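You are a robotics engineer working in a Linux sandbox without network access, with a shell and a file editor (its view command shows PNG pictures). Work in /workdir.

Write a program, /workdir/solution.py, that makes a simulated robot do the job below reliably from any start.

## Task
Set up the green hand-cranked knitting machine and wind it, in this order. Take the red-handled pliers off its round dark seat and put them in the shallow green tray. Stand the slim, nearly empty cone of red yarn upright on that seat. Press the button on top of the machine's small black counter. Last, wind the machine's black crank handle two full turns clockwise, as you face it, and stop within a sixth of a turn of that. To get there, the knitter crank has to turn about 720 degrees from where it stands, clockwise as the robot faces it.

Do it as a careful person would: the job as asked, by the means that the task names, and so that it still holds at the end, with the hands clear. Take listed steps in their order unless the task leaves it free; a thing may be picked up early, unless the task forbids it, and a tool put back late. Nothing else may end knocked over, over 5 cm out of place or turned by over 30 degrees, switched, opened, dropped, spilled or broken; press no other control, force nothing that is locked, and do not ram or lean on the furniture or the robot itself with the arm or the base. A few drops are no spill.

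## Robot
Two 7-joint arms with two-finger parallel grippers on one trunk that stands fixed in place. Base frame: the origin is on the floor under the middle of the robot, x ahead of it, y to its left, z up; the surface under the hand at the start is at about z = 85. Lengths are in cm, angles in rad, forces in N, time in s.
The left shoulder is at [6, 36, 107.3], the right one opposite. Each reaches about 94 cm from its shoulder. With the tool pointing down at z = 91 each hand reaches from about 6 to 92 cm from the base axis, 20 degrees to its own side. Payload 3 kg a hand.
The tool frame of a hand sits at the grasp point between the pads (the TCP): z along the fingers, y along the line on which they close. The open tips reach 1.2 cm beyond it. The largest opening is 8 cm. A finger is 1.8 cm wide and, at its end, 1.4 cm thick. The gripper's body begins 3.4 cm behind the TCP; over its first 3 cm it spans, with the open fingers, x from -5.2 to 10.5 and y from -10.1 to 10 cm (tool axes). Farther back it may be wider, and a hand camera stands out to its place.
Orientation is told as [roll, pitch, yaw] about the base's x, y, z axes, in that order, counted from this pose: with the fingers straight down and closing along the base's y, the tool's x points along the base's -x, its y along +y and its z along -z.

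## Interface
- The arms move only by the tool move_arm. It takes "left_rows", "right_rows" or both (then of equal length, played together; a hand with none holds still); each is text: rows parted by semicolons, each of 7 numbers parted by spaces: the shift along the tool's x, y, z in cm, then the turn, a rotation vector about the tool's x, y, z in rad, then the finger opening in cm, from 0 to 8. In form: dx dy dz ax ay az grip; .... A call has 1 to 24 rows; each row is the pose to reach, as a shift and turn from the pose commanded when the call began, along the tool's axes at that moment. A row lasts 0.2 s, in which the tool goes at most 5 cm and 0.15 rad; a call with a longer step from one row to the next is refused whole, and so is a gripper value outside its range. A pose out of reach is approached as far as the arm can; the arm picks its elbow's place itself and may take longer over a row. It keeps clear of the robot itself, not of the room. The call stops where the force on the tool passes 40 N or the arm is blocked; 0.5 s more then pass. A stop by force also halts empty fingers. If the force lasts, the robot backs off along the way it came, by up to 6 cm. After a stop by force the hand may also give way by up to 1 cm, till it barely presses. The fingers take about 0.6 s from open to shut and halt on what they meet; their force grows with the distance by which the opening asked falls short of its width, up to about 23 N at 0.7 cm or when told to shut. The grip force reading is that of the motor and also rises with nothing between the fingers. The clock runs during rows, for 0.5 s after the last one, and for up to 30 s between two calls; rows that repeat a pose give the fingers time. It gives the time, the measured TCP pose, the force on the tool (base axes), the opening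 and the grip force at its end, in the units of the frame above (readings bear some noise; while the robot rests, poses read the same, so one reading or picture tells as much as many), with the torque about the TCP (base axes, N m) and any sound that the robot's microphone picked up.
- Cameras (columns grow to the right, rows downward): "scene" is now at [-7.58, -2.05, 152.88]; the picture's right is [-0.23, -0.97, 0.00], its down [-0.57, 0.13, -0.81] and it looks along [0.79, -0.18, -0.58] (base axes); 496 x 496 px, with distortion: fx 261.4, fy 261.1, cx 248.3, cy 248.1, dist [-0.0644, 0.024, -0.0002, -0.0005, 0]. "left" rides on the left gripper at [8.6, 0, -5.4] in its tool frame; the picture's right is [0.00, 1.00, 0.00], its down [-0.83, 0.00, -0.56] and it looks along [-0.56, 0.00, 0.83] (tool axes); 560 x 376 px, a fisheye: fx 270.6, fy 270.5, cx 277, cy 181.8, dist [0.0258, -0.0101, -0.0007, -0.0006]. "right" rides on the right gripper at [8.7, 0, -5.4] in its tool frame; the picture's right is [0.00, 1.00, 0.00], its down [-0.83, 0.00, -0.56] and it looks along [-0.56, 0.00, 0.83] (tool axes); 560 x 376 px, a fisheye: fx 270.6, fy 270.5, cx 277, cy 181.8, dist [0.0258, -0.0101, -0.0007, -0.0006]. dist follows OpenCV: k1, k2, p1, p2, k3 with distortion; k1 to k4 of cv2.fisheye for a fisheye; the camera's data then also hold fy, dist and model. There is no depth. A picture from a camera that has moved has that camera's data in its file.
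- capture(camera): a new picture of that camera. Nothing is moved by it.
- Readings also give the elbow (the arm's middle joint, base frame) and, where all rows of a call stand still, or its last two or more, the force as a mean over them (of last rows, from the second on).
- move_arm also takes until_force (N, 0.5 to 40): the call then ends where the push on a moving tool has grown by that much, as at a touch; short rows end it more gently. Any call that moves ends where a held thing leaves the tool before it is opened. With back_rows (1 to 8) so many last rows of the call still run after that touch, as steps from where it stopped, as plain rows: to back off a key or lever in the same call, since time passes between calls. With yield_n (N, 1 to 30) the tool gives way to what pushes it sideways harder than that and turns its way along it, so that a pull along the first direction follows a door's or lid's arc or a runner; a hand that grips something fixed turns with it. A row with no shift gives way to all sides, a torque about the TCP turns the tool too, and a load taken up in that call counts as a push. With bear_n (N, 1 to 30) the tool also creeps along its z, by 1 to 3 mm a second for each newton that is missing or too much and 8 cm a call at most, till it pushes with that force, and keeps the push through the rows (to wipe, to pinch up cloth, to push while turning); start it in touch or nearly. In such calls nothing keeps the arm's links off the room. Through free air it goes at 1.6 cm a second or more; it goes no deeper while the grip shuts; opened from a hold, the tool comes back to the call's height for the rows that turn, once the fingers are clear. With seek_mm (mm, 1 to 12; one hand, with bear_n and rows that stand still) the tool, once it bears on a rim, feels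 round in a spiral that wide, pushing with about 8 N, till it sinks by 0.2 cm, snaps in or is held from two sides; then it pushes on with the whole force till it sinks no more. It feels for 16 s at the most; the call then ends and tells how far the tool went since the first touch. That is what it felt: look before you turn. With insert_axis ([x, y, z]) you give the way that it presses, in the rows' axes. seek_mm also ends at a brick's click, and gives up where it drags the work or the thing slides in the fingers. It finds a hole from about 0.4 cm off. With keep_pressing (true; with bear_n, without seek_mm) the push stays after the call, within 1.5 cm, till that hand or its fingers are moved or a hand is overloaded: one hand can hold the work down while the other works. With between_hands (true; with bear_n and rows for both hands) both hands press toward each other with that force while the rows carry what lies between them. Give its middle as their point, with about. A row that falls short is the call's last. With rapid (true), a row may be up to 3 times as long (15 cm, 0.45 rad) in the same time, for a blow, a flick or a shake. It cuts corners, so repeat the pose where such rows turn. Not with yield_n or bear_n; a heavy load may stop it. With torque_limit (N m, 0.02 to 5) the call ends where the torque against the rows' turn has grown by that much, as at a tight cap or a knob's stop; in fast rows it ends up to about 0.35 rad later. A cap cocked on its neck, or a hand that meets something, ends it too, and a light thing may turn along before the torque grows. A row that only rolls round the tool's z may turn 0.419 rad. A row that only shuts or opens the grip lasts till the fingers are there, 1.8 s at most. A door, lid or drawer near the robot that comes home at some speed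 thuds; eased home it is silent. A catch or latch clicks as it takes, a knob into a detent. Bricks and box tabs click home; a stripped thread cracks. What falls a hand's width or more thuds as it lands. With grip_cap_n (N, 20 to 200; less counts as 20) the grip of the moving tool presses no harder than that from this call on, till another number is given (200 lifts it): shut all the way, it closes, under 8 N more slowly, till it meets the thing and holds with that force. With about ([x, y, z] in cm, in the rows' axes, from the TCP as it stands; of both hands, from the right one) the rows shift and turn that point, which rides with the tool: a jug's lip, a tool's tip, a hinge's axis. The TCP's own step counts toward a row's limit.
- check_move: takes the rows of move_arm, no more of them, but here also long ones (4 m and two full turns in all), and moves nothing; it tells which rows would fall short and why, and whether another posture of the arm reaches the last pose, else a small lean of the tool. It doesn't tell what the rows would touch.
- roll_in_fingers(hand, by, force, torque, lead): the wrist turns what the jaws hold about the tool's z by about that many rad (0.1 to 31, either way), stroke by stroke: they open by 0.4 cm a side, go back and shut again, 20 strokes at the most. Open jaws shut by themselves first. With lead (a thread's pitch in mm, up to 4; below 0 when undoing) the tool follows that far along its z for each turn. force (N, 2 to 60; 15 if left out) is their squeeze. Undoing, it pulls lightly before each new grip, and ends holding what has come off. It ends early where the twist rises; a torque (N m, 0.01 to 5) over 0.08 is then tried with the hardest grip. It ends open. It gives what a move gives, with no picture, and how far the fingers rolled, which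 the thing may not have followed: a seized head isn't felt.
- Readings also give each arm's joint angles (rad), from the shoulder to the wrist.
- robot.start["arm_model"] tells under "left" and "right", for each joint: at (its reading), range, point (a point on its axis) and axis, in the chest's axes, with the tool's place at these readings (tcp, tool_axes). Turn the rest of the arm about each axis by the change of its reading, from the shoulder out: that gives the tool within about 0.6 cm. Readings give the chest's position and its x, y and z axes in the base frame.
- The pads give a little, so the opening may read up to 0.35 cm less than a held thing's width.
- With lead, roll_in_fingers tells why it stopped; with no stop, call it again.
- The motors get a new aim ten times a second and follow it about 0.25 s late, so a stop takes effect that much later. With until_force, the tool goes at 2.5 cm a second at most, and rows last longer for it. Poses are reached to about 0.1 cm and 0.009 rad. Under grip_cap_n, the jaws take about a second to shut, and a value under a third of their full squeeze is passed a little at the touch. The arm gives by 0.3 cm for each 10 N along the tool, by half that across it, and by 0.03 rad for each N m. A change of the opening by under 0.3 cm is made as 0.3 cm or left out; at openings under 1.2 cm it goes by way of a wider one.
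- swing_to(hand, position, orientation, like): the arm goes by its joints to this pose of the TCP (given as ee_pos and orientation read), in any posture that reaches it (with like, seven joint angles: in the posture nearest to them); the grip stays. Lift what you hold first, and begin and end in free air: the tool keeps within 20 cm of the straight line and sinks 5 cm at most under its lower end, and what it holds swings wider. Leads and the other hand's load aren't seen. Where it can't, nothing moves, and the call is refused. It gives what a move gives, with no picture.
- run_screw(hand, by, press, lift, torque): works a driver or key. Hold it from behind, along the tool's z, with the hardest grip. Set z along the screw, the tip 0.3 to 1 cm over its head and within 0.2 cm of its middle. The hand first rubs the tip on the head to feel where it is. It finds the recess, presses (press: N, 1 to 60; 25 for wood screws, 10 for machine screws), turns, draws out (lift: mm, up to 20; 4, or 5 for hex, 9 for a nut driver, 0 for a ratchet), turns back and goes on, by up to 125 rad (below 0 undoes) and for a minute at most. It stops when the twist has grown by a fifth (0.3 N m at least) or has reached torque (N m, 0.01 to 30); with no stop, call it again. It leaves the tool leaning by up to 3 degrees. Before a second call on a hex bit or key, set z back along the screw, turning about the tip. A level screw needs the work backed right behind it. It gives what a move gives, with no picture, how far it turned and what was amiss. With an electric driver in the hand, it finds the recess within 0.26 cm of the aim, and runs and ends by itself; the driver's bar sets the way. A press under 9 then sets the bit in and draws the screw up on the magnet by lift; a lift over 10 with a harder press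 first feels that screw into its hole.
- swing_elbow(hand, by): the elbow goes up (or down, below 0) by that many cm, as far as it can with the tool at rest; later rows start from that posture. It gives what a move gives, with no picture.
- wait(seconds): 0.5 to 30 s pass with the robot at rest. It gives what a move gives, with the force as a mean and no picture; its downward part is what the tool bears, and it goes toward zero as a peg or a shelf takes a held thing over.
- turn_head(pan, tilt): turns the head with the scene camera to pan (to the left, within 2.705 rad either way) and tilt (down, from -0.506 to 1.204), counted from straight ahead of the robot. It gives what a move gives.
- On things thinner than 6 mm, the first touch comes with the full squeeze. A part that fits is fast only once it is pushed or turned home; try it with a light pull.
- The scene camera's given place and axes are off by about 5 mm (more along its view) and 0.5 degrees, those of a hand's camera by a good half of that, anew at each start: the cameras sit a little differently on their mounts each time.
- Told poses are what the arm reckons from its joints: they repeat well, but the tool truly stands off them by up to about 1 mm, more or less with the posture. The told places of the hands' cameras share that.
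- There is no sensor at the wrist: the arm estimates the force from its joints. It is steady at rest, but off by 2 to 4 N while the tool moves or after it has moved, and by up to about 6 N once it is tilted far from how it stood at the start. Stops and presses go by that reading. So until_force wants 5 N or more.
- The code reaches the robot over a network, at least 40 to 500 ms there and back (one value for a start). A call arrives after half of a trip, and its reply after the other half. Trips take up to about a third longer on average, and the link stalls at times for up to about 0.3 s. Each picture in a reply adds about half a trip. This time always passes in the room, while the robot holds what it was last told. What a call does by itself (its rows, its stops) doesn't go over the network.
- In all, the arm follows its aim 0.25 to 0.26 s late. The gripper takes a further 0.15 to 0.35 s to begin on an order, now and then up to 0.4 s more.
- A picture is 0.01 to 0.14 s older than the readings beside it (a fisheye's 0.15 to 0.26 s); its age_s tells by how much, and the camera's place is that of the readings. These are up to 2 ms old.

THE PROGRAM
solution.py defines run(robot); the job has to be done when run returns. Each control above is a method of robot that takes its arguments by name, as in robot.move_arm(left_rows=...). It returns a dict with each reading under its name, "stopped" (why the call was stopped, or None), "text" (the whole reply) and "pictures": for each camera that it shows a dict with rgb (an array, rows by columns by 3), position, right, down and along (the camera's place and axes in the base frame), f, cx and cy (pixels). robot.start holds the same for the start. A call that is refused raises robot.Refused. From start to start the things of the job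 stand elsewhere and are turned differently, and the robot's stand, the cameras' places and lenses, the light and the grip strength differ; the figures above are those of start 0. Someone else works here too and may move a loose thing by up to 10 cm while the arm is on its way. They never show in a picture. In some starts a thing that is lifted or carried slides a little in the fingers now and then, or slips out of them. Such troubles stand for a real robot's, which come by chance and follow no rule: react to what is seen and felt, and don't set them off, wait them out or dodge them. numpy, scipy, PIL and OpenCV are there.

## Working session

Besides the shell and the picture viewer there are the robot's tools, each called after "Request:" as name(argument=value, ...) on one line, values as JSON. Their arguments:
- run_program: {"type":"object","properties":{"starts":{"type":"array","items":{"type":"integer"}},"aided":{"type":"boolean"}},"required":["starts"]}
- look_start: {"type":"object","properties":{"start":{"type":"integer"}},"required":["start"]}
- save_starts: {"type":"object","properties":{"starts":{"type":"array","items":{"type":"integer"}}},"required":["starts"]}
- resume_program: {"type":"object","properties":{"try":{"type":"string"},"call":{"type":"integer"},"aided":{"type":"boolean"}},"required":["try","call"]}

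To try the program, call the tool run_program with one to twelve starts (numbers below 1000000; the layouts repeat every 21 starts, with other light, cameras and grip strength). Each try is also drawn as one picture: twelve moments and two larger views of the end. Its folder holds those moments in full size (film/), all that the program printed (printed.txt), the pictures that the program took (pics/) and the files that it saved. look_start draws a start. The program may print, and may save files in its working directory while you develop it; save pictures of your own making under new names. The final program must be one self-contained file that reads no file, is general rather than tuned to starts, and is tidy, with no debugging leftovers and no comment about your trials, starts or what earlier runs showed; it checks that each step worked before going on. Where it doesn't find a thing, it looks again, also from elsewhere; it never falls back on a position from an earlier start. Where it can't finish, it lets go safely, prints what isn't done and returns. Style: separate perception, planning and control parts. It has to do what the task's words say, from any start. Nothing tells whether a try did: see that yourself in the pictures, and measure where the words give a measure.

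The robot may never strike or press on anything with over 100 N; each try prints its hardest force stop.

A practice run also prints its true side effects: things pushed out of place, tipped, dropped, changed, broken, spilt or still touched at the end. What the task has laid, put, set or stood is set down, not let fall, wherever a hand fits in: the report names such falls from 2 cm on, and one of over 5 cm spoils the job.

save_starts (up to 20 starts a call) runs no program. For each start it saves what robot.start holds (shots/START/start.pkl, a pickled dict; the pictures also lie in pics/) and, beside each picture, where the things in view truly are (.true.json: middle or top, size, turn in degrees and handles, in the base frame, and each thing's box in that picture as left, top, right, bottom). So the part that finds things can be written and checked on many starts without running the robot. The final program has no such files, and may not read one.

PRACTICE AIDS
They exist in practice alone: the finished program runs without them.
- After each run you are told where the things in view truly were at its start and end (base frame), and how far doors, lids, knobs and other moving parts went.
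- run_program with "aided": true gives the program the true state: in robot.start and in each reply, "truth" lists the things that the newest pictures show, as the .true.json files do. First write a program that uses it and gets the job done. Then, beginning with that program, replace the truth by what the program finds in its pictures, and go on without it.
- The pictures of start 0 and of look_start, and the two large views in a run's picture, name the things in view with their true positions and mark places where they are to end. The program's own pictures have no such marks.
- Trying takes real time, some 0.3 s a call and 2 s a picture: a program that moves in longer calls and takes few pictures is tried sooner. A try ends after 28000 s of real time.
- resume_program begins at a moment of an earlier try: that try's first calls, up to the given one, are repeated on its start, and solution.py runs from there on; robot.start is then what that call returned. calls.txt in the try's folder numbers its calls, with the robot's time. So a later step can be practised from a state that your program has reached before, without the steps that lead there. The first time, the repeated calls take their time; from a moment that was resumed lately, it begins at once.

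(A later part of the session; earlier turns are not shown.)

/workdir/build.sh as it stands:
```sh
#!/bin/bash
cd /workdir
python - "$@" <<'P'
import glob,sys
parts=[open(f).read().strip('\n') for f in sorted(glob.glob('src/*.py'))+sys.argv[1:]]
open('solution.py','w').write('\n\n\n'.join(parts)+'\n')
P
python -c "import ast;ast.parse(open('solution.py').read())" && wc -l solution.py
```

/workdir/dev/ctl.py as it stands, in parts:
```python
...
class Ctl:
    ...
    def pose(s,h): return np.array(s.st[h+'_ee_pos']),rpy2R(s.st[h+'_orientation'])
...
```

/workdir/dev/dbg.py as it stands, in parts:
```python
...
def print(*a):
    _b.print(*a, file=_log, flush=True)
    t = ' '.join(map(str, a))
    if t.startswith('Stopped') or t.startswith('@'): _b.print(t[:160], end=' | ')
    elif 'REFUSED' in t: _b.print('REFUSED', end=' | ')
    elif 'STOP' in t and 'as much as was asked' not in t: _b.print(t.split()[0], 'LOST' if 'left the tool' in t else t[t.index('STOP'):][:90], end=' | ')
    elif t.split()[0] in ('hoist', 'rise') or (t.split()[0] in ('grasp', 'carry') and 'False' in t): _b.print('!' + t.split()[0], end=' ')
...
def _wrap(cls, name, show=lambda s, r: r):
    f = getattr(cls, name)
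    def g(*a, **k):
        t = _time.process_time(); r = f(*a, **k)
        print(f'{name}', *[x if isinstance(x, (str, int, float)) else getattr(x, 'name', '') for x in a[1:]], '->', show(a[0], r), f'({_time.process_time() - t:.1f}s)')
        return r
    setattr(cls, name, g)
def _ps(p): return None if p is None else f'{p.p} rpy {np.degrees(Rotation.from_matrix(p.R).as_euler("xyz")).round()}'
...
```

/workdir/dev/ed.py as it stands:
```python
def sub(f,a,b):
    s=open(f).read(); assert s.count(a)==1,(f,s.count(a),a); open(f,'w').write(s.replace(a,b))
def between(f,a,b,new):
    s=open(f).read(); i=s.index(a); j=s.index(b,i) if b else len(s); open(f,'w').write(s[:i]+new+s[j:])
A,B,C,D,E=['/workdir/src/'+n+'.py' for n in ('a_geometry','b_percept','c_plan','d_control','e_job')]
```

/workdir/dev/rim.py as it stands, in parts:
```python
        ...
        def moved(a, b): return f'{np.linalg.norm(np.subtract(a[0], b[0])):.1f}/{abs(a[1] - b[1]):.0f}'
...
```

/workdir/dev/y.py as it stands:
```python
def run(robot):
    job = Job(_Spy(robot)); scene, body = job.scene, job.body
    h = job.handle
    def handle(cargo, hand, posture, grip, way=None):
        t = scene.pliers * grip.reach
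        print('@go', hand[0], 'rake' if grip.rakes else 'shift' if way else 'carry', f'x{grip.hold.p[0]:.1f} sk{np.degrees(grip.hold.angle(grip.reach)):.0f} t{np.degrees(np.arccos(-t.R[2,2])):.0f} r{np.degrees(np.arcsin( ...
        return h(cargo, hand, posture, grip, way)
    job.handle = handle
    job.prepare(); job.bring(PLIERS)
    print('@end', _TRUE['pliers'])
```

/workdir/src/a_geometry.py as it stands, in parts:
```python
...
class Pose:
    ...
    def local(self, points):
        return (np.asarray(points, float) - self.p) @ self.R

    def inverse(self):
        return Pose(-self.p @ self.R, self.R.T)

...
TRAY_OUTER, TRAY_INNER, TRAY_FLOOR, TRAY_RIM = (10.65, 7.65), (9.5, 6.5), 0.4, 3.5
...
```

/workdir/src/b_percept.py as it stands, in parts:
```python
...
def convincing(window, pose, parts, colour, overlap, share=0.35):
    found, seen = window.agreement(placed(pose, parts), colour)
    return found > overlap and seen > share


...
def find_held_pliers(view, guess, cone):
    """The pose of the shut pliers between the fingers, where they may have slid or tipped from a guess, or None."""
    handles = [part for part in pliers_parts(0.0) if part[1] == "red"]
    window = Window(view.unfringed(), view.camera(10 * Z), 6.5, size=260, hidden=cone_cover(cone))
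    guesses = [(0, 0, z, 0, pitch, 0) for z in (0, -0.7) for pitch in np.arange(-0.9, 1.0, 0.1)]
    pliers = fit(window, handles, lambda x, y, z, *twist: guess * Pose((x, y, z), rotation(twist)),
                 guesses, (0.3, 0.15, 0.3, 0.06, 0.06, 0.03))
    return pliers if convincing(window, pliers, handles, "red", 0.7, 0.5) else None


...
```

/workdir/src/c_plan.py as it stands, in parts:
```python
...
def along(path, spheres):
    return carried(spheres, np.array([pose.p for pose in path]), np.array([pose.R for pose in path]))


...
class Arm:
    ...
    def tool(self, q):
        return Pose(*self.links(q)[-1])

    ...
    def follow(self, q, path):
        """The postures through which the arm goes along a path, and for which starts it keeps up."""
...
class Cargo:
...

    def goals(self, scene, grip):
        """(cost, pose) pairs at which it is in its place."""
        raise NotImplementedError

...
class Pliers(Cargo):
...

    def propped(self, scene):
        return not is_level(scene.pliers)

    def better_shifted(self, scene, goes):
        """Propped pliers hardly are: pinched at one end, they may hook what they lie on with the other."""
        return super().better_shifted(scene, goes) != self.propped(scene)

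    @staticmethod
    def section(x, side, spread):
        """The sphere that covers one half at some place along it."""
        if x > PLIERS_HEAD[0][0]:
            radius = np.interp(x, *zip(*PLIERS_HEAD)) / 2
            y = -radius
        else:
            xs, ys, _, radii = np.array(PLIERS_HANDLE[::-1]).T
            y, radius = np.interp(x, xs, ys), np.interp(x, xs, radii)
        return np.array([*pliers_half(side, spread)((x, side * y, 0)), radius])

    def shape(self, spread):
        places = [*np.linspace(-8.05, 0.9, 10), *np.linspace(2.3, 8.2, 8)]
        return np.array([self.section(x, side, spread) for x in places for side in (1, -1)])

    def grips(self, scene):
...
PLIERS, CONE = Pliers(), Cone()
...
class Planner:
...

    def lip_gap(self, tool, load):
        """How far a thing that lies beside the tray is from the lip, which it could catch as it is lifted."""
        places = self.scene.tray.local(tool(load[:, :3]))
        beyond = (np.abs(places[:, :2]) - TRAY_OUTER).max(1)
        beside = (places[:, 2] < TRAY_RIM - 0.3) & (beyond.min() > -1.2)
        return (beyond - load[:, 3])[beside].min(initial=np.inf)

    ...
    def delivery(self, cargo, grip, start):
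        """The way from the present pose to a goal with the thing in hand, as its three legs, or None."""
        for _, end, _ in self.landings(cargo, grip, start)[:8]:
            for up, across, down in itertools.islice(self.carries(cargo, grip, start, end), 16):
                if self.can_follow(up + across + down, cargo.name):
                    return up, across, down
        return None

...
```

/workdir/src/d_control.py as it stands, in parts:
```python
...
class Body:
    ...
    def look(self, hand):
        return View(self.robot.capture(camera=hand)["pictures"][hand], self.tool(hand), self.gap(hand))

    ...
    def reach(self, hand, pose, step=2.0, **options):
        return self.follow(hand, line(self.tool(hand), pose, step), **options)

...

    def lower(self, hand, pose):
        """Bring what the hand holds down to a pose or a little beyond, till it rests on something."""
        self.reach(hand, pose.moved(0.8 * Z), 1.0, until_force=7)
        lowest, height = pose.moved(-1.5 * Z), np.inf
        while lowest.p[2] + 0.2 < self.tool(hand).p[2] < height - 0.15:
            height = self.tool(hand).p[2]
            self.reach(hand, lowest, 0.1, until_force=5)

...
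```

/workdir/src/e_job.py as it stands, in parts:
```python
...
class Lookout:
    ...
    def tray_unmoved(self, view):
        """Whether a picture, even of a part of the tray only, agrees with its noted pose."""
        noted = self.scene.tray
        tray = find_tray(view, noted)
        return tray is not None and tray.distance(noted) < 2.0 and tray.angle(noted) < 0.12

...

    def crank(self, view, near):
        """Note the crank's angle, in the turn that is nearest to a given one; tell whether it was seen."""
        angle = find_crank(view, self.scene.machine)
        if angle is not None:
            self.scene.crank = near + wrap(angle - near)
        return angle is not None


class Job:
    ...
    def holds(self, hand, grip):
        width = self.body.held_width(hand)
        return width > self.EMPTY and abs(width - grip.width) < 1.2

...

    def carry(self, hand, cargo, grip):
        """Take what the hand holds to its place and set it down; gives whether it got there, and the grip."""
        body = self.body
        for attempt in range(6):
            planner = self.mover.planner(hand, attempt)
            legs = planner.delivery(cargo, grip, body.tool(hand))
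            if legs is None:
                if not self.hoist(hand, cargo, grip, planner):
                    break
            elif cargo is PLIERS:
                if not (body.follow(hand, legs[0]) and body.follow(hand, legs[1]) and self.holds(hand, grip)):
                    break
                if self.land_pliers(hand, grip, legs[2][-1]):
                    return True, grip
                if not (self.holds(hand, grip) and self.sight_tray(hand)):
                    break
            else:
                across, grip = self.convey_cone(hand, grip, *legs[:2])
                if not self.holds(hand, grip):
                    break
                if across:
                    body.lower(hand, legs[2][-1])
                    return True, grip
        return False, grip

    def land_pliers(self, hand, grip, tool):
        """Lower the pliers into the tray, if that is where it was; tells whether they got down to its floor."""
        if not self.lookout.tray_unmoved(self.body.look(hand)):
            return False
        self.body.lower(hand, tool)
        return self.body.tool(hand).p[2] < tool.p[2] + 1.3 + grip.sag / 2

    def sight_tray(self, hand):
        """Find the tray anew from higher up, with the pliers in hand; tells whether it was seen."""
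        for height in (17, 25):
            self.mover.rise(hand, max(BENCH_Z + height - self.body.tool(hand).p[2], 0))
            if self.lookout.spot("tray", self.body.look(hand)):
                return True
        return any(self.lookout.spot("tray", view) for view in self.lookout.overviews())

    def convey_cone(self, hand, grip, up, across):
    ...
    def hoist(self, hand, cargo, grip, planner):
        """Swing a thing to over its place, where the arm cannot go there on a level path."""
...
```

```bash
cd /workdir && python - <<'P'
exec(open('dev/ed.py').read())
sub(B,'convincing(window, pliers, handles, "red", 0.7, 0.5)','convincing(window, pliers, handles, "red", 0.58, 0.5)')
sub(C,'''    def goals(self, scene, grip):
        """On the tray's floor;''','''    @staticmethod
    def sag(grip, before, now):
        """How much lower they hang in one hold than in an earlier one."""
        points = grip.shape[:, :3]
        return max((points - before(now.local(points)))[:, 2].max(), 0.0)

    def goals(self, scene, grip):
        """On the tray's floor;''')
sub(C,'''    def lip_gap(self, tool, load):''','''    def short_of_tray(self, path, load):
        """How many poses of a path leave a held thing still well beside the tray."""
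        places = self.scene.tray.local(along(path, load)[..., :3])
        return np.argmax((np.abs(places[..., :2]) - TRAY_OUTER).max(-1).min(-1) < 3.0)

    def lip_gap(self, tool, load):''')
sub(E,'''    def crank(self, view, near):''','''    def hold_on_pliers(self, hand, hold):
        """The tool's pose in the axes of the pliers that it holds shut, near an expected one; None if not seen."""
        if abs(hold.p[1]) > 1.0:  # held by one handle, they are not shut
            return None
        view = self.body.look(hand)
        pliers = find_held_pliers(view, view.tool * hold.inverse(), self.scene.cone)
        return pliers and pliers.inverse() * view.tool

    def crank(self, view, near):''')
between(E,'    def carry(self, hand, cargo, grip):','    def sight_tray','''    def carry(self, hand, cargo, grip):
        """Take what the hand holds to its place and set it down; gives whether it got there, and the grip."""
        body, convey = self.body, self.convey_cone
        if cargo is PLIERS:
            seen = not grip.sag and self.lookout.hold_on_pliers(hand, grip.hold)
            convey = partial(self.convey_pliers, taken=seen or grip.hold)
        for attempt in range(6):
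            planner = self.mover.planner(hand, attempt)
            legs = planner.delivery(cargo, grip, body.tool(hand))
            if legs is None:
                if self.hoist(hand, cargo, grip, planner):
                    continue
                break
            up, across, down = legs
            over, grip = convey(hand, grip, up, across)
            if not self.holds(hand, grip):
                break
            if not over:
                continue
            if cargo is CONE:
                body.lower(hand, down[-1])
                return True, grip
            if self.land_pliers(hand, grip, down[-1]):
                return True, grip
            if not (self.holds(hand, grip) and self.sight_tray(hand)):
                break
        return False, grip

    def convey_pliers(self, hand, grip, up, across, taken):
        """Carry the pliers up to the tray, and over its rim unless they hang otherwise than was allowed for.

        Gives whether they went all the way, and the grip as it is now.
        """
        body = self.body
        beside = self.mover.planner(hand).short_of_tray(across, grip.load)
        if not (body.follow(hand, up) and body.follow(hand, across[:beside])):
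            return False, grip
        hold = self.lookout.hold_on_pliers(hand, taken)
        sag = PLIERS.sag(grip, taken, hold) if hold else grip.sag
        if abs(sag - grip.sag) > 0.6:
            return False, replace(grip, sag=sag)
        return body.follow(hand, across[beside:]), grip

    def land_pliers(self, hand, grip, tool):
        """Lower the pliers into the tray, if that is where it was; tells whether they got down to its floor."""
        if not self.lookout.tray_unmoved(self.body.look(hand)):
            return False
        self.body.lower(hand, tool, early=min(grip.sag, 2.0))
        return self.body.tool(hand).p[2] < tool.p[2] + 1.3 + grip.sag / 2

''')
sub(D,'''    def lower(self, hand, pose):
        """Bring what the hand holds down to a pose or a little beyond, till it rests on something."""
        self.reach(hand, pose.moved(0.8 * Z), 1.0, until_force=7)''','''    def lower(self, hand, pose, early=0.0):
        """Bring what the hand holds down to a pose or a little beyond, till it rests; it may touch somewhat early."""
        self.reach(hand, pose.moved((0.8 + early) * Z), 1.0, until_force=7)''')
P
cat >> dev/dbg.py <<'P'
_sag = Pliers.sag
def _sg(grip, before, now):
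    r = _sag(grip, before, now); print(f'@sag {r:.1f} (allowed {grip.sag:.1f}) true', _TRUE.get('pliers')); return r
Pliers.sag = staticmethod(_sg)
_wrap(Lookout, 'hold_on_pliers', lambda s, r: _ps(r))
P
./build.sh dev/dbg.py dev/y.py; cat dev/rim.py
```

```text
2339 solution.py


# ---- development only: recovery drill for pliers dropped near the tray's rim ----
def run(robot):
    job = Job(_Spy(robot)); body, scene = job.body, job.scene
    rng = np.random.default_rng(int(abs(robot.start['pictures']['scene']['f']) * 1000) + int(robot.start['pictures']['scene']['rgb'].sum()))
    count = []; h = job.handle
    def handle(cargo, hand, posture, grip, way=None):
        count.append(('S' if way else 'C') + f'{grip.hold.p[0]:.0f}' + ('h' if grip.width < 2 and not way else '') + (f'~{grip.sag:.0f}' if grip.sag else '')); print('go', count[-1], _TRUE['pliers'], _ps(scene.pliers), _TRUE['passed sample tray'] if 'passed sample tray' in _TRUE else '')
        return h(cargo, hand, posture, grip, way)
    job.handle = handle
    job.prepare(); job.bring(PLIERS)
    for k in range(4):
        plan = job.mover.best_plan(lambda p: p.transfer(PLIERS), 0)
        if plan is None: print('@no re-pick'); break
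        hand, posture, grip = plan
        job.mover.go(hand, posture)
        if not job.grasp(hand, PLIERS, grip): job.let_go(hand, PLIERS, grip); job.review(PLIERS, hand, False); continue
        top = body.tool(hand).moved(4.9 * Z); body.reach(hand, top)
        room = job.mover.planner(hand).room('pliers')
        for _ in range(300):
            way = turn(2, rng.uniform(-0.7, 0.7)) @ unit((scene.machine.p - top.p) * (1, 1, 0))
            end = Pose(top.p + rng.uniform(4, 17) * way, turn(2, rng.uniform(-0.9, 0.9)) @ top.R)
            path = line(top, end) + [end.moved(2 * way)] + [end.moved(-2 * way * i) for i in (1, 2)]
            over = np.abs(scene.tray.local(along([end], grip.load)[0][:, :3])[:, :2]) < TRAY_INNER
            if 0.1 < over.all(1).mean() < 0.75 and room.clearance(along(path, np.vstack([grip.load, HAND_SPHERES]))).min() > 0.7 and job.mover.planner(hand).can_follow(path, 'pliers'): break
        else: print('@no drop site'); end = top
        t_before = _TRUE['passed sample tray']
        body.reach(hand, end.moved(2 * way)); o = body.tool(hand)
        body._play(hand, [(*o.local(o.p - way * d + up * Z), 0, 0, 0, g) for d, up, g in ((1.5, 0, 6.5), (3, 0, 6.5), (4.5, 1, 6.5), (5, 4, 6.5), (5, 6, 0), (5, 6, 0), (5, 6, 0))])
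        body.held_width(hand); scene.pliers = job.resting_under(hand, grip); job.let_go(hand, PLIERS, grip)
        count[:] = []; n = body.robot.n
        def moved(a, b): return f'{np.linalg.norm(np.subtract(a[0], b[0])):.1f}/{abs(a[1] - b[1]):.0f}'
        try:
            job.review(PLIERS, hand, False); tr, t_drop = _TRUE['pliers'], _TRUE['passed sample tray']
            print(f'@n{n} at {scene.tray.local(tr[0]).round(0)} t{tr[2]} tray {moved(t_before, t_drop)}')
            job.plan_for = lambda c, a: Job.plan_for(job, c, a + 1)
            job.bring(PLIERS)
            print(f'@ok {" ".join(count)} t{_TRUE["pliers"][2]} tray {moved(t_drop, _TRUE["passed sample tray"])}')
        except Unfinished as e:
            print(f'@FAIL {" ".join(count)} {e}'); break
    job.clear_hands()
```

Request:
run_program(starts=[184,151,18,3], aided=true)

```text
start 184: the program ran to its end; ended at 119 s after 63 calls; force stops 0; side effects: none; picture: runs/056_start184/film.png
truly, at the start (base frame, cm): pliers middle [86.8, -4.9, 87.9], turned 90.0 degrees; passed sample tray top [53.7, 26.3, 85.4], turned 96.0 degrees; nearly empty cone middle [56.7, -13.9, 93.7], turned 72.0 degrees; knitter supply seat top [86.0, -5.0, 87.1], turned -90.0 degrees; knitter zero button middle [74.0, -18.5, 91.6], slid to -0.0 (shut 0.0, open 0.4); knitter crank middle [67.8, -32.0, 99.0], turned to 0.0 degrees (shut 0.0, open 360.0); knitter cam ring middle [87.0, -32.1, 110.3], turned to 0.0 degrees (shut 0.0, open 360.0); passed sample tray middle [53.7, 26.3, 86.7], turned 96.0 degrees; wax ring middle [44.0, -6.4, 85.8], turned 90.0 degrees; hand winder platter middle [73.0, 45.5, 98.7], turned to 0.0 degrees (shut 0.0, open 360.0); hand winder crank middle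 [61.7, 45.5, 90.2], turned to 0.0 degrees (shut 0.0, open 360.0)
truly, at the end (base frame, cm): pliers middle [52.8, 26.4, 86.2], turned -84.0 degrees; passed sample tray top [53.7, 26.3, 85.4], turned 96.0 degrees; nearly empty cone middle [56.7, -13.9, 93.7], turned 72.0 degrees; knitter supply seat top [86.0, -5.0, 87.1], turned -90.0 degrees; knitter zero button middle [74.0, -18.5, 91.6], slid to -0.0 (shut 0.0, open 0.4); knitter crank middle [67.8, -32.0, 99.0], turned to 0.0 degrees (shut 0.0, open 360.0); passed sample tray middle [53.7, 26.3, 86.7], turned 96.0 degrees; hand winder crank middle [61.7, 45.5, 90.2], turned to 0.0 degrees (shut 0.0, open 360.0); hand winder platter middle [73.0, 45.5, 98.7], turned to 0.0 degrees (shut 0.0, open 360.0); wax ring middle [44.0, -6.4, 85.8], turned 90.0 degrees
truly, parts that move: knitter zero button slides from 0 (shut) to 4 (open) mm: -0 at the start, -0 to -0 on the way, -0 at the end; knitter crank turns from 0 (shut) to 360 (open) degrees: 0 at the start, 0 to 0 on the way, 0 at the end; knitter cam ring turns from 0 (shut) to 360 (open) degrees: 0 at the start, 0 to 0 on the way, 0 at the end; hand winder platter turns from 0 (shut) to 360 (open) degrees: 0 at the start, 0 to 0 on the way, 0 at the end; hand winder crank turns from 0 (shut) to 360 (open) degrees: 0 at the start, 0 to 0 on the way, 0 at the end; guides drawer slides from 0 (shut) to 360 (open) mm: 0 at the start, 0 to 0 on the way, 0 at the end
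@go l shift x5.2 sk27 t35 r0 sp0.00 ([86.8, -4.9, 87.9], 90.0, 1) | @go l carry x0.5 sk0 t30 r0 sp0.01 ([83.2, -3.3, 87.9], 137.0, 1) | #39 LOST | !carry @go l carry x0.4 sk0 t18 r0 sp0.00 ([82.0, -2.4, 87.9], 144.0, 1) | @sag 0.1 (allowed 0.0) true ([66.3, 13.6, 90.9], -145.0, 1) | @end ([52.8, 26.4, 86.2], -84.0, 1) |

start 151: the program ran to its end; ended at 85 s after 50 calls; force stops 0; side effects: none; picture: runs/056_start151/film.png
truly, at the start (base frame, cm): pliers middle [77.7, -13.9, 87.9], turned 76.0 degrees; passed sample tray top [34.5, -7.5, 85.4], turned 52.0 degrees; nearly empty cone middle [34.4, -47.6, 93.7], turned 149.0 degrees; knitter supply seat top [76.0, -15.0, 87.1], turned -90.0 degrees; knitter zero button middle [64.0, -28.5, 91.6], slid to -0.0 (shut 0.0, open 0.4); knitter crank middle [57.8, -42.0, 99.0], turned to 0.0 degrees (shut 0.0, open 360.0); wax ring middle [34.0, -36.3, 85.8], turned 90.0 degrees; knitter cam ring middle [77.0, -42.1, 110.3], turned to 0.0 degrees (shut 0.0, open 360.0); passed sample tray middle [34.5, -7.5, 86.7], turned 52.0 degrees
truly, at the end (base frame, cm): pliers middle [34.8, -6.9, 86.2], turned 78.0 degrees; passed sample tray top [34.5, -7.5, 85.4], turned 52.0 degrees; nearly empty cone middle [34.4, -47.6, 93.7], turned 149.0 degrees; knitter supply seat top [76.0, -15.0, 87.1], turned -90.0 degrees; knitter zero button middle [64.0, -28.5, 91.6], slid to -0.0 (shut 0.0, open 0.4); knitter crank middle [57.8, -42.0, 99.0], turned to 0.0 degrees (shut 0.0, open 360.0); passed sample tray middle [34.5, -7.5, 86.7], turned 52.0 degrees; wax ring middle [34.0, -36.3, 85.8], turned 90.0 degrees; guides drawer middle [44.2, -30.0, 70.7], slid to 0.0 (shut 0.0, open 36.0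); yarn cone middle [39.0, 77.0, 93.7], turned -99.0 degrees; hand winder platter middle [63.0, 35.5, 98.7], turned to 0.0 degrees (shut 0.0, open 360.0); hand winder crank middle [51.7, 35.5, 90.2], turned to 0.0 degrees (shut 0.0, open 360.0)
truly, parts that move: knitter zero button slides from 0 (shut) to 4 (open) mm: -0 at the start, -0 to -0 on the way, -0 at the end; knitter crank turns from 0 (shut) to 360 (open) degrees: 0 at the start, 0 to 0 on the way, 0 at the end; knitter cam ring turns from 0 (shut) to 360 (open) degrees: 0 at the start, 0 to 0 on the way, 0 at the end; hand winder platter turns from 0 (shut) to 360 (open) degrees: 0 at the start, 0 to 0 on the way, 0 at the end; hand winder crank turns from 0 (shut) to 360 (open) degrees: 0 at the start, 0 to 0 on the way, 0 at the end; guides drawer slides from 0 (shut) to 360 (open) mm: 0 at the start, 0 to 0 on the way, 0 at the end
@go r carry x0.2 sk0 t0 r0 sp0.01 ([77.7, -13.9, 87.9], 76.0, 1) | @sag 0.1 (allowed 0.0) true ([52.3, -9.7, 90.9], 77.0, 1) | @end ([34.8, -6.9, 86.2], 78.0, 1) |

start 18: the program ran to its end; ended at 88 s after 50 calls; force stops 0; side effects: none; picture: runs/056_start18/film.png
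truly, at the start (base frame, cm): pliers middle [87.4, 0.6, 87.9], turned -97.0 degrees; passed sample tray top [48.0, 26.7, 85.4], turned -163.0 degrees; nearly empty cone middle [60.3, 0.1, 93.7], turned 169.0 degrees; knitter supply seat top [86.0, 0.0, 87.1], turned -90.0 degrees; knitter zero button middle [74.0, -13.5, 91.6], slid to -0.0 (shut 0.0, open 0.4); knitter crank middle [67.8, -27.0, 99.0], turned to 0.0 degrees (shut 0.0, open 360.0); passed sample tray middle [48.0, 26.7, 86.7], turned -163.0 degrees; wax ring middle [44.0, -20.5, 85.8], turned 90.0 degrees; knitter cam ring middle [87.0, -27.1, 110.3], turned to 0.0 degrees (shut 0.0, open 360.0)
truly, at the end (base frame, cm): pliers middle [47.0, 26.1, 86.2], turned -134.0 degrees; passed sample tray top [48.0, 26.7, 85.4], turned -163.0 degrees; nearly empty cone middle [60.3, 0.1, 93.7], turned 169.0 degrees; knitter supply seat top [86.0, 0.0, 87.1], turned -90.0 degrees; knitter zero button middle [74.0, -13.5, 91.6], slid to -0.0 (shut 0.0, open 0.4); passed sample tray middle [48.0, 26.7, 86.7], turned -163.0 degrees; hand winder crank middle [61.7, 50.5, 90.2], turned to 0.0 degrees (shut 0.0, open 360.0); hand winder platter middle [73.0, 50.5, 98.7], turned to 0.0 degrees (shut 0.0, open 360.0)
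truly, parts that move: knitter zero button slides from 0 (shut) to 4 (open) mm: -0 at the start, -0 to -0 on the way, -0 at the end; knitter crank turns from 0 (shut) to 360 (open) degrees: 0 at the start, 0 to 0 on the way, 0 at the end; knitter cam ring turns from 0 (shut) to 360 (open) degrees: 0 at the start, 0 to 0 on the way, 0 at the end; hand winder platter turns from 0 (shut) to 360 (open) degrees: 0 at the start, 0 to 0 on the way, 0 at the end; hand winder crank turns from 0 (shut) to 360 (open) degrees: 0 at the start, 0 to 0 on the way, 0 at the end; guides drawer slides from 0 (shut) to 360 (open) mm: 0 at the start, 0 to 0 on the way, 0 at the end
@go l rake x-2.0 sk0 t45 r0 sp0.00 ([87.4, 0.6, 87.9], -97.0, 1) | @go r carry x0.3 sk0 t12 r-0 sp0.49 ([77.2, 4.7, 87.4], -102.0, 7) | @sag 0.0 (allowed 0.0) true ([66.0, 21.1, 90.6], -125.0, 12) | @end ([47.0, 26.1, 86.2], -134.0, 1) |

start 3: the program ran to its end; ended at 240 s after 146 calls; force stops 0; side effects: pliers tipped; picture: runs/056_start3/film.png
truly, at the start (base frame, cm): pliers middle [96.8, 25.1, 87.9], turned 90.0 degrees; passed sample tray top [73.0, 48.8, 85.4], turned -179.0 degrees; nearly empty cone middle [63.8, 3.4, 93.7], turned 28.0 degrees; knitter supply seat top [96.0, 25.0, 87.1], turned -90.0 degrees; knitter zero button middle [84.0, 11.5, 91.6], slid to -0.0 (shut 0.0, open 0.4); knitter crank middle [77.8, -2.0, 99.0], turned to 0.0 degrees (shut 0.0, open 360.0); wax ring middle [54.0, 3.5, 85.8], turned 90.0 degrees; knitter cam ring middle [97.0, -2.1, 110.3], turned to 0.0 degrees (shut 0.0, open 360.0); passed sample tray middle [73.0, 48.8, 86.7], turned -179.0 degrees
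truly, at the end (base frame, cm): pliers middle [73.6, 50.3, 86.2], turned 159.0 degrees; passed sample tray top [73.4, 48.7, 85.4], turned 180.0 degrees; nearly empty cone middle [63.8, 3.4, 93.7], turned 28.0 degrees; knitter supply seat top [96.0, 25.0, 87.1], turned -90.0 degrees; knitter zero button middle [84.0, 11.5, 91.6], slid to -0.0 (shut 0.0, open 0.4); knitter crank middle [77.8, -2.0, 99.0], turned to 0.0 degrees (shut 0.0, open 360.0); passed sample tray middle [73.4, 48.7, 86.7], turned 180.0 degrees; hand winder platter middle [83.0, 75.5, 98.7], turned to 0.0 degrees (shut 0.0, open 360.0); hand winder crank middle [71.7, 75.5, 90.2], turned to 0.0 degrees (shut 0.0, open 360.0)
truly, parts that move: knitter zero button slides from 0 (shut) to 4 (open) mm: -0 at the start, -0 to -0 on the way, -0 at the end; knitter crank turns from 0 (shut) to 360 (open) degrees: 0 at the start, 0 to 0 on the way, 0 at the end; knitter cam ring turns from 0 (shut) to 360 (open) degrees: 0 at the start, 0 to 0 on the way, 0 at the end; guides drawer slides from 0 (shut) to 360 (open) mm: 0 at the start, 0 to 0 on the way, 0 at the end; hand winder crank turns from 0 (shut) to 360 (open) degrees: 0 at the start, 0 to 0 on the way, 0 at the end; hand winder platter turns from 0 (shut) to 360 (open) degrees: 0 at the start, 0 to 0 on the way, 0 at the end
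@go l rake x-2.0 sk0 t40 r0 sp0.00 ([96.8, 25.1, 87.9], 90.0, 1) | @go l shift x5.0 sk27 t15 r0 sp0.49 ([88.8, 30.0, 87.8], 95.0, 7) | @go l carry x0.3 sk0 t7 r4 sp0.02 ([85.3, 27.7, 87.6], 130.0, 9) | #53 LOST | !carry #55 LOST | @go l carry x0.2 sk1 t6 r0 sp0.00 ([83.5, 31.5, 87.3], 145.0, 4) | #72 LOST | !carry @go l carry x-2.8 sk24 t13 r-0 sp0.03 ([85.2, 35.5, 87.0], 167.0, 153) | !rise !rise !rise !rise !rise !rise !rise !rise !rise !carry @end ([73.6, 50.3, 86.2], 159.0, 179) |
```

```bash
cd /workdir && cat dev/part.sh; bash dev/part.sh 056_start3 64 146 | cut -c1-175
```

```text
awk -v a="#$2" -v b="#$3" '$1==a{p=1} p{print} $1==b{exit}' runs/$1/log.txt | grep -v "^let_go\|^search" | sed 's/ t=[0-9.]*//; s/ q=.*d=/ d=/; s/stopped in row/row/; s/the force on the tool changed.*/touch/; s/; the commanded.*//; s/array([^)]*)//; s/move_arm/m/; s/^ *//' | cut -c1-170
#64 swing_to l n=1 p=[82.28, 31.26, 99.96] o=[-0.002, -0.096, -0.616] F=[-0.1, 0.7, 1.4] gap=7.99/0.0 d=0.02
#65 m l n=1 p=[82.22, 31.3, 100.04] o=[0.003, -0.103, -0.618] F=[0.0, 0.6, 0.9] gap=7.99/0.1
#66 capture left
spot pliers True [83.28 30.76 87.18] rpy [  1.   6. 145.] spread 0.01
#67 m l n=5 p=[82.93, 31.03, 92.0] o=[0.003, -0.103, -0.618] F=[0.6, 1.2, -0.3] gap=7.99/0.0
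#68 capture left
spot pliers True [83.18 30.74 87.18] rpy [  1.   6. 145.] spread 0.01
#69 m l n=12 p=[82.89, 30.92, 88.05] o=[-0.002, -0.096, -0.609] F=[0.8, 0.5, -0.2] gap=7.99/0.0
#70 m l n=11 p=[82.89, 30.93, 88.02] o=[-0.002, -0.096, -0.609] F=[0.7, 0.5, -0.2] gap=4.88/13.3
#71 m l n=2 p=[82.89, 30.93, 88.02] o=[-0.002, -0.096, -0.609] F=[1.0, 0.6, -0.2] gap=4.85/26.6
grasp left pliers  -> True (0.2s)
#72 m l n=6 p=[82.91, 30.94, 96.65] o=[0.0, -0.099, -0.609] F=[0.2, 2.2, -0.1] gap=2.71/0.0 STOP row 6 (left hand): the held thing left the tool
#73 wait l n=1 p=[82.92, 30.94, 96.63] o=[0.0, -0.099, -0.609] F=[0.2, 2.2, -0.1] gap=0.0/21.8
carry left pliers  -> False (0.2s)
#74 m l n=6 p=[82.42, 31.26, 108.6] o=[0.0, -0.099, -0.609] F=[0.3, 1.4, 0.0] gap=0.0/22.1
#75 m l n=2 p=[82.42, 31.27, 108.6] o=[0.0, -0.099, -0.609] F=[0.1, 1.1, 0.0] gap=7.99/0.1
#76 capture left
true pliers [85.2, 35.5, 87.0] 167.0 153
spot pliers False [85.87 36.33 85.8 ] rpy [  0.   0. 168.] spread 0.00
#77 swing_to l n=1 p=[67.69, 48.07, 104.77] o=[-0.005, 0.271, 0.192] F=[-0.4, 0.7, -0.3] gap=7.99/0.2 d=0.01
#78 capture left
spot tray True [72.86 48.94 85.  ] rpy [0. 0. 2.] 
#79 swing_to l n=1 p=[77.42, 43.57, 101.51] o=[0.321, 0.002, -1.47] F=[0.2, 0.8, -1.0] gap=7.99/0.0 d=0.02
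#80 swing_to l n=1 p=[79.37, 36.3, 105.11] o=[0.007, 0.923, -3.135] F=[-0.2, 1.6, -0.5] gap=7.99/0.0 d=0.16
#81 capture left
spot pliers False [85.45 36.19 85.8 ] rpy [  0.   0. 168.] spread 0.00
#82 swing_to l n=1 p=[80.77, 38.13, 102.39] o=[0.448, 0.037, -1.524] F=[0.0, 1.3, -1.5] gap=7.99/0.2 d=0.01
#83 swing_to l n=1 p=[76.27, 36.28, 103.66] o=[0.0, 0.017, 0.007] F=[0.7, 1.3, -0.4] gap=7.99/0.1 d=0.01
#84 capture left
spot pliers True [85.33 36.27 87.02] rpy [ 24.   1. 169.] spread 0.03
best_plan  4 -> ('left', , ['grip [-2.82  2.1   0.6 ] op 4.6 w 1.4']) (3.5s)
@go l carry x-2.8 sk24 t13 r-0 sp0.03 ([85.2, 35.5, 87.0], 167.0, 153)
#85 swing_to l n=1 p=[86.4, 34.06, 100.46] o=[0.004, -0.225, -0.199] F=[0.0, 1.4, 0.9] gap=7.99/0.1 d=0.03
#86 m l n=1 p=[86.34, 34.17, 100.32] o=[-0.004, -0.237, -0.195] F=[0.3, 1.3, 0.4] gap=7.99/0.1
#87 capture left
spot pliers True [85.52 36.33 87.02] rpy [ 24.   1. 170.] spread 0.05
#88 m l n=4 p=[87.44, 34.03, 92.51] o=[-0.004, -0.234, -0.178] F=[-1.0, 2.5, -1.1] gap=7.99/0.1
#89 capture left
spot pliers True [85.54 36.23 87.02] rpy [ 24.   1. 170.] spread 0.05
#90 m l n=2 p=[87.42, 34.04, 92.48] o=[-0.004, -0.234, -0.178] F=[-0.8, 2.3, -1.2] gap=4.59/0.1
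#91 m l n=11 p=[87.95, 33.9, 88.59] o=[0.003, -0.225, -0.171] F=[0.0, 1.0, -1.4] gap=4.59/0.1
#92 m l n=11 p=[88.0, 33.98, 88.58] o=[0.007, -0.224, -0.176] F=[1.4, 3.3, -1.2] gap=1.49/15.6
#93 m l n=2 p=[88.0, 33.97, 88.57] o=[0.009, -0.222, -0.183] F=[0.7, 3.8, -1.6] gap=1.45/27.7
grasp left pliers  -> True (0.2s)
#94 m l n=11 p=[87.96, 33.94, 103.53] o=[0.005, -0.225, -0.177] F=[-0.4, 1.1, -3.7] gap=1.39/28.2
hold_on_pliers left  -> None (0.0s)
#95 m l n=10 p=[73.92, 46.73, 103.6] o=[-0.006, -0.211, -0.44] F=[1.3, 1.1, -2.0] gap=1.39/28.2
#96 capture left
true pliers [71.4, 48.9, 102.1] 157.0 152
tray_unmoved  -> False (0.0s)
land_pliers left   -> False (0.0s)
#97 m l n=1 p=[73.93, 46.7, 103.57] o=[-0.006, -0.209, -0.44] F=[1.2, 1.1, -2.0] gap=1.39/28.5
rise left 0 -> None (0.0s)
#98 capture left
true pliers [71.5, 48.9, 102.0] 157.0 152
spot tray False None 
#99 m l n=3 p=[73.96, 46.63, 110.0] o=[0.0, -0.208, -0.44] F=[1.1, 0.8, -2.3] gap=1.39/27.8
rise left 6.430000000000007 -> None (0.0s)
#100 capture left
true pliers [71.5, 48.8, 108.5] 157.0 152
spot tray False None 
#101 turn_head l n=1 p=[73.96, 46.63, 109.98] o=[0.0, -0.208, -0.44] F=[1.0, 0.8, -2.0] gap=1.39/27.6
#102 capture scene
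spot tray True [74.69 50.25 85.  ] rpy [0. 0. 2.] 
#103 m l n=5 p=[73.97, 46.65, 103.67] o=[0.0, -0.209, -0.44] F=[0.5, 0.5, -1.7] gap=1.39/27.5
hold_on_pliers left  -> None (0.0s)
#104 m l n=12 p=[75.8, 47.98, 103.57] o=[0.0, -0.208, -0.44] F=[0.7, 0.4, -1.8] gap=1.39/27.7
#105 capture left
true pliers [73.4, 50.2, 102.0] 158.0 152
tray_unmoved  -> False (0.0s)
land_pliers left   -> False (0.0s)
#106 m l n=1 p=[75.82, 47.97, 103.53] o=[0.0, -0.208, -0.44] F=[0.7, 0.4, -2.0] gap=1.39/28.0
rise left 0 -> None (0.0s)
#107 capture left
spot tray True [72.81 48.98 85.  ] rpy [0. 0. 2.] 
#108 m l n=1 p=[75.84, 47.96, 103.56] o=[0.0, -0.208, -0.44] F=[0.6, 0.4, -1.9] gap=1.39/27.5
hold_on_pliers left  -> None (0.0s)
#109 m l n=9 p=[74.03, 46.75, 103.67] o=[0.0, -0.211, -0.449] F=[0.1, 1.2, -2.1] gap=1.39/27.8
#110 capture left
true pliers [71.5, 49.0, 102.1] 157.0 152
tray_unmoved  -> False (0.0s)
land_pliers left   -> False (0.0s)
#111 m l n=1 p=[73.99, 46.77, 103.58] o=[-0.002, -0.211, -0.449] F=[-0.1, 1.4, -2.1] gap=1.39/28.1
rise left 0 -> None (0.0s)
#112 capture left
true pliers [71.6, 49.0, 102.0] 157.0 152
spot tray False None 
#113 m l n=3 p=[73.96, 46.81, 109.96] o=[-0.002, -0.209, -0.447] F=[0.9, 1.9, -3.0] gap=1.39/27.9
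rise left 6.420000000000002 -> None (0.0s)
#114 capture left
true pliers [71.5, 49.0, 108.4] 157.0 152
spot tray False None 
#115 turn_head l n=1 p=[74.0, 46.76, 109.99] o=[-0.002, -0.211, -0.449] F=[0.5, 1.7, -2.6] gap=1.39/27.9
#116 capture scene
true pliers [71.5, 49.0, 108.5] 157.0 152
spot tray True [74.78 50.25 85.  ] rpy [0. 0. 2.] 
#117 m l n=5 p=[73.96, 46.73, 103.65] o=[-0.002, -0.211, -0.449] F=[1.3, 1.0, -2.4] gap=1.39/28.2
hold_on_pliers left  -> None (0.0s)
#118 m l n=12 p=[76.0, 48.05, 103.54] o=[0.003, -0.209, -0.431] F=[0.3, 1.4, -2.4] gap=1.39/28.0
#119 capture left
true pliers [73.5, 50.2, 102.0] 158.0 152
tray_unmoved  -> False (0.0s)
land_pliers left   -> False (0.0s)
#120 m l n=1 p=[75.99, 48.05, 103.54] o=[0.003, -0.209, -0.431] F=[0.4, 1.5, -2.7] gap=1.39/27.9
rise left 0 -> None (0.0s)
#121 capture left
spot tray True [72.72 48.94 85.  ] rpy [0. 0. 1.] 
#122 m l n=1 p=[75.99, 48.05, 103.54] o=[0.003, -0.209, -0.431] F=[0.4, 1.5, -2.7] gap=1.39/27.8
hold_on_pliers left  -> None (0.0s)
#123 m l n=9 p=[73.84, 46.7, 103.64] o=[-0.002, -0.217, -0.456] F=[0.5, 1.7, -3.3] gap=1.39/27.8
#124 capture left
true pliers [71.4, 48.9, 102.1] 157.0 152
tray_unmoved  -> False (0.0s)
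land_pliers left   -> False (0.0s)
#125 m l n=1 p=[73.85, 46.71, 103.63] o=[-0.002, -0.217, -0.456] F=[0.6, 1.7, -3.2] gap=1.39/28.0
rise left 0 -> None (0.0s)
#126 capture left
true pliers [71.4, 48.9, 102.0] 157.0 152
spot tray False None 
#127 m l n=3 p=[73.91, 46.71, 109.96] o=[-0.002, -0.215, -0.456] F=[0.3, 0.9, -2.9] gap=1.39/28.0
rise left 6.3700000000000045 -> None (0.0s)
#128 capture left
true pliers [71.4, 48.9, 108.4] 157.0 152
spot tray False None 
#129 turn_head l n=1 p=[73.91, 46.7, 109.98] o=[-0.002, -0.217, -0.456] F=[0.2, 1.0, -2.6] gap=1.39/28.2
#130 capture scene
spot tray True [74.78 50.25 85.  ] rpy [0. 0. 2.] 
#131 m l n=5 p=[73.84, 46.74, 103.59] o=[-0.002, -0.217, -0.456] F=[-0.6, 1.6, -1.2] gap=1.39/28.2
hold_on_pliers left  -> None (0.0s)
#132 m l n=12 p=[76.06, 47.98, 103.54] o=[0.004, -0.204, -0.44] F=[0.8, 0.8, -2.5] gap=1.39/28.2
#133 capture left
true pliers [73.6, 50.1, 101.9] 158.0 153
tray_unmoved  -> False (0.0s)
land_pliers left   -> False (0.0s)
#134 m l n=1 p=[76.06, 47.97, 103.57] o=[0.004, -0.204, -0.44] F=[1.0, 0.8, -2.4] gap=1.39/27.7
rise left 0 -> None (0.0s)
#135 capture left
spot tray True [72.91 48.98 85.  ] rpy [0. 0. 1.] 
carry left pliers  -> False (2.9s)
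#136 m l n=16 p=[76.12, 47.85, 87.88] o=[0.016, -0.206, -0.44] F=[1.5, 0.2, 1.8] gap=1.32/28.2
#137 m l n=24 p=[76.02, 47.89, 87.14] o=[0.008, -0.208, -0.442] F=[0.8, 2.2, 0.2] gap=1.32/28.4 STOP row 11 (left hand): touch
#138 m l n=18 p=[76.0, 47.96, 87.13] o=[0.007, -0.208, -0.438] F=[-1.2, 1.1, 0.0] gap=1.32/27.9 STOP row 4 (left hand): touch
#139 m l n=2 p=[75.98, 47.93, 87.1] o=[-0.005, -0.202, -0.443] F=[-0.6, 1.3, -0.3] gap=2.84/0.0
#140 m l n=6 p=[74.83, 48.52, 98.99] o=[-0.005, -0.202, -0.443] F=[0.6, 0.6, -0.8] gap=2.84/0.0
#141 m l n=2 p=[74.86, 48.51, 99.01] o=[-0.005, -0.202, -0.443] F=[0.4, 0.4, -0.5] gap=7.95/0.1
#142 capture left
true pliers [73.6, 50.3, 86.2] 159.0 179
true passed sample tray [73.4, 48.7, 86.7] 180.0 0
spot pliers True [74.21 51.67 86.2 ] rpy [  0.   0. 166.] spread 0.30
#143 swing_to l n=1 p=[67.69, 47.9, 104.72] o=[0.002, 0.272, 0.196] F=[-0.7, 1.0, 0.8] gap=7.95/0.0 d=0.02
#144 capture left
spot tray True [73.42 48.84 85.  ] rpy [ 0.  0. -1.] 
#145 swing_to l n=1 p=[68.98, 50.49, 105.89] o=[0.002, 0.272, 0.225] F=[0.0, 0.9, -0.3] gap=7.95/0.2 d=0.03
#146 capture left
```

```bash
cd /workdir && ls && wc -l src/*.py && cat build.sh && ls dev && ls -d runs/* 2>/dev/null | tail -5
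```

```text
build.sh
dev
old
pics
runs
shots
solution.py
src
start0
   224 src/a_geometry.py
   522 src/b_percept.py
   881 src/c_plan.py
   159 src/d_control.py
   461 src/e_job.py
  2247 total
#!/bin/bash
cd /workdir
python - "$@" <<'P'
import glob,sys
parts=[open(f).read().strip('\n') for f in sorted(glob.glob('src/*.py'))+sys.argv[1:]]
open('solution.py','w').write('\n\n\n'.join(parts)+'\n')
P
python -c "import ast;ast.parse(open('solution.py').read())" && wc -l solution.py
brief.sh
c1.png
c2.png
cal.py
cal2.py
calls.sh
cam.py
cases.py
col.py
crop.py
ctl.py
dbg.py
dims.py
drop_cone.py
drop_pliers.py
e1.py
e2.py
e3.py
ed.py
ev1.py
ev2.py
g1.py
g2.py
gr.py
held.py
held2.py
held3.py
held4.py
held5.py
held6.py
inhand.py
kin.py
kin0.py
last.py
lean.py
lean2.py
lib.py
lifts.py
lip.py
log.sh
lying.py
m_left_0.png
m_left_1.png
m_left_2.png
m_right_0.png
m_right_1.png
m_right_2.png
m_scene_0.png
m_scene_1.png
m_scene_2.png
mont.py
ortho.py
ov1.py
part.sh
pics.py
pinch.py
pl1.py
pl10.py
pl11.py
pl12.py
pl2.py
pl3.py
pl4.py
pl5.py
pl6.py
pl7.py
pl8.py
pl9.py
pp1.py
re121.py
re39.py
re40.py
re41.py
res.py
rim.py
sheet.py
show.py
side.py
slips.py
story.sh
t1.py
t2.py
t3.py
t4.py
t5.py
tab2.py
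tc.py
tile.py
tp.py
tr1.py
x.py
y.py
runs/055_start195
runs/056_start151
runs/056_start18
runs/056_start184
runs/056_start3
```

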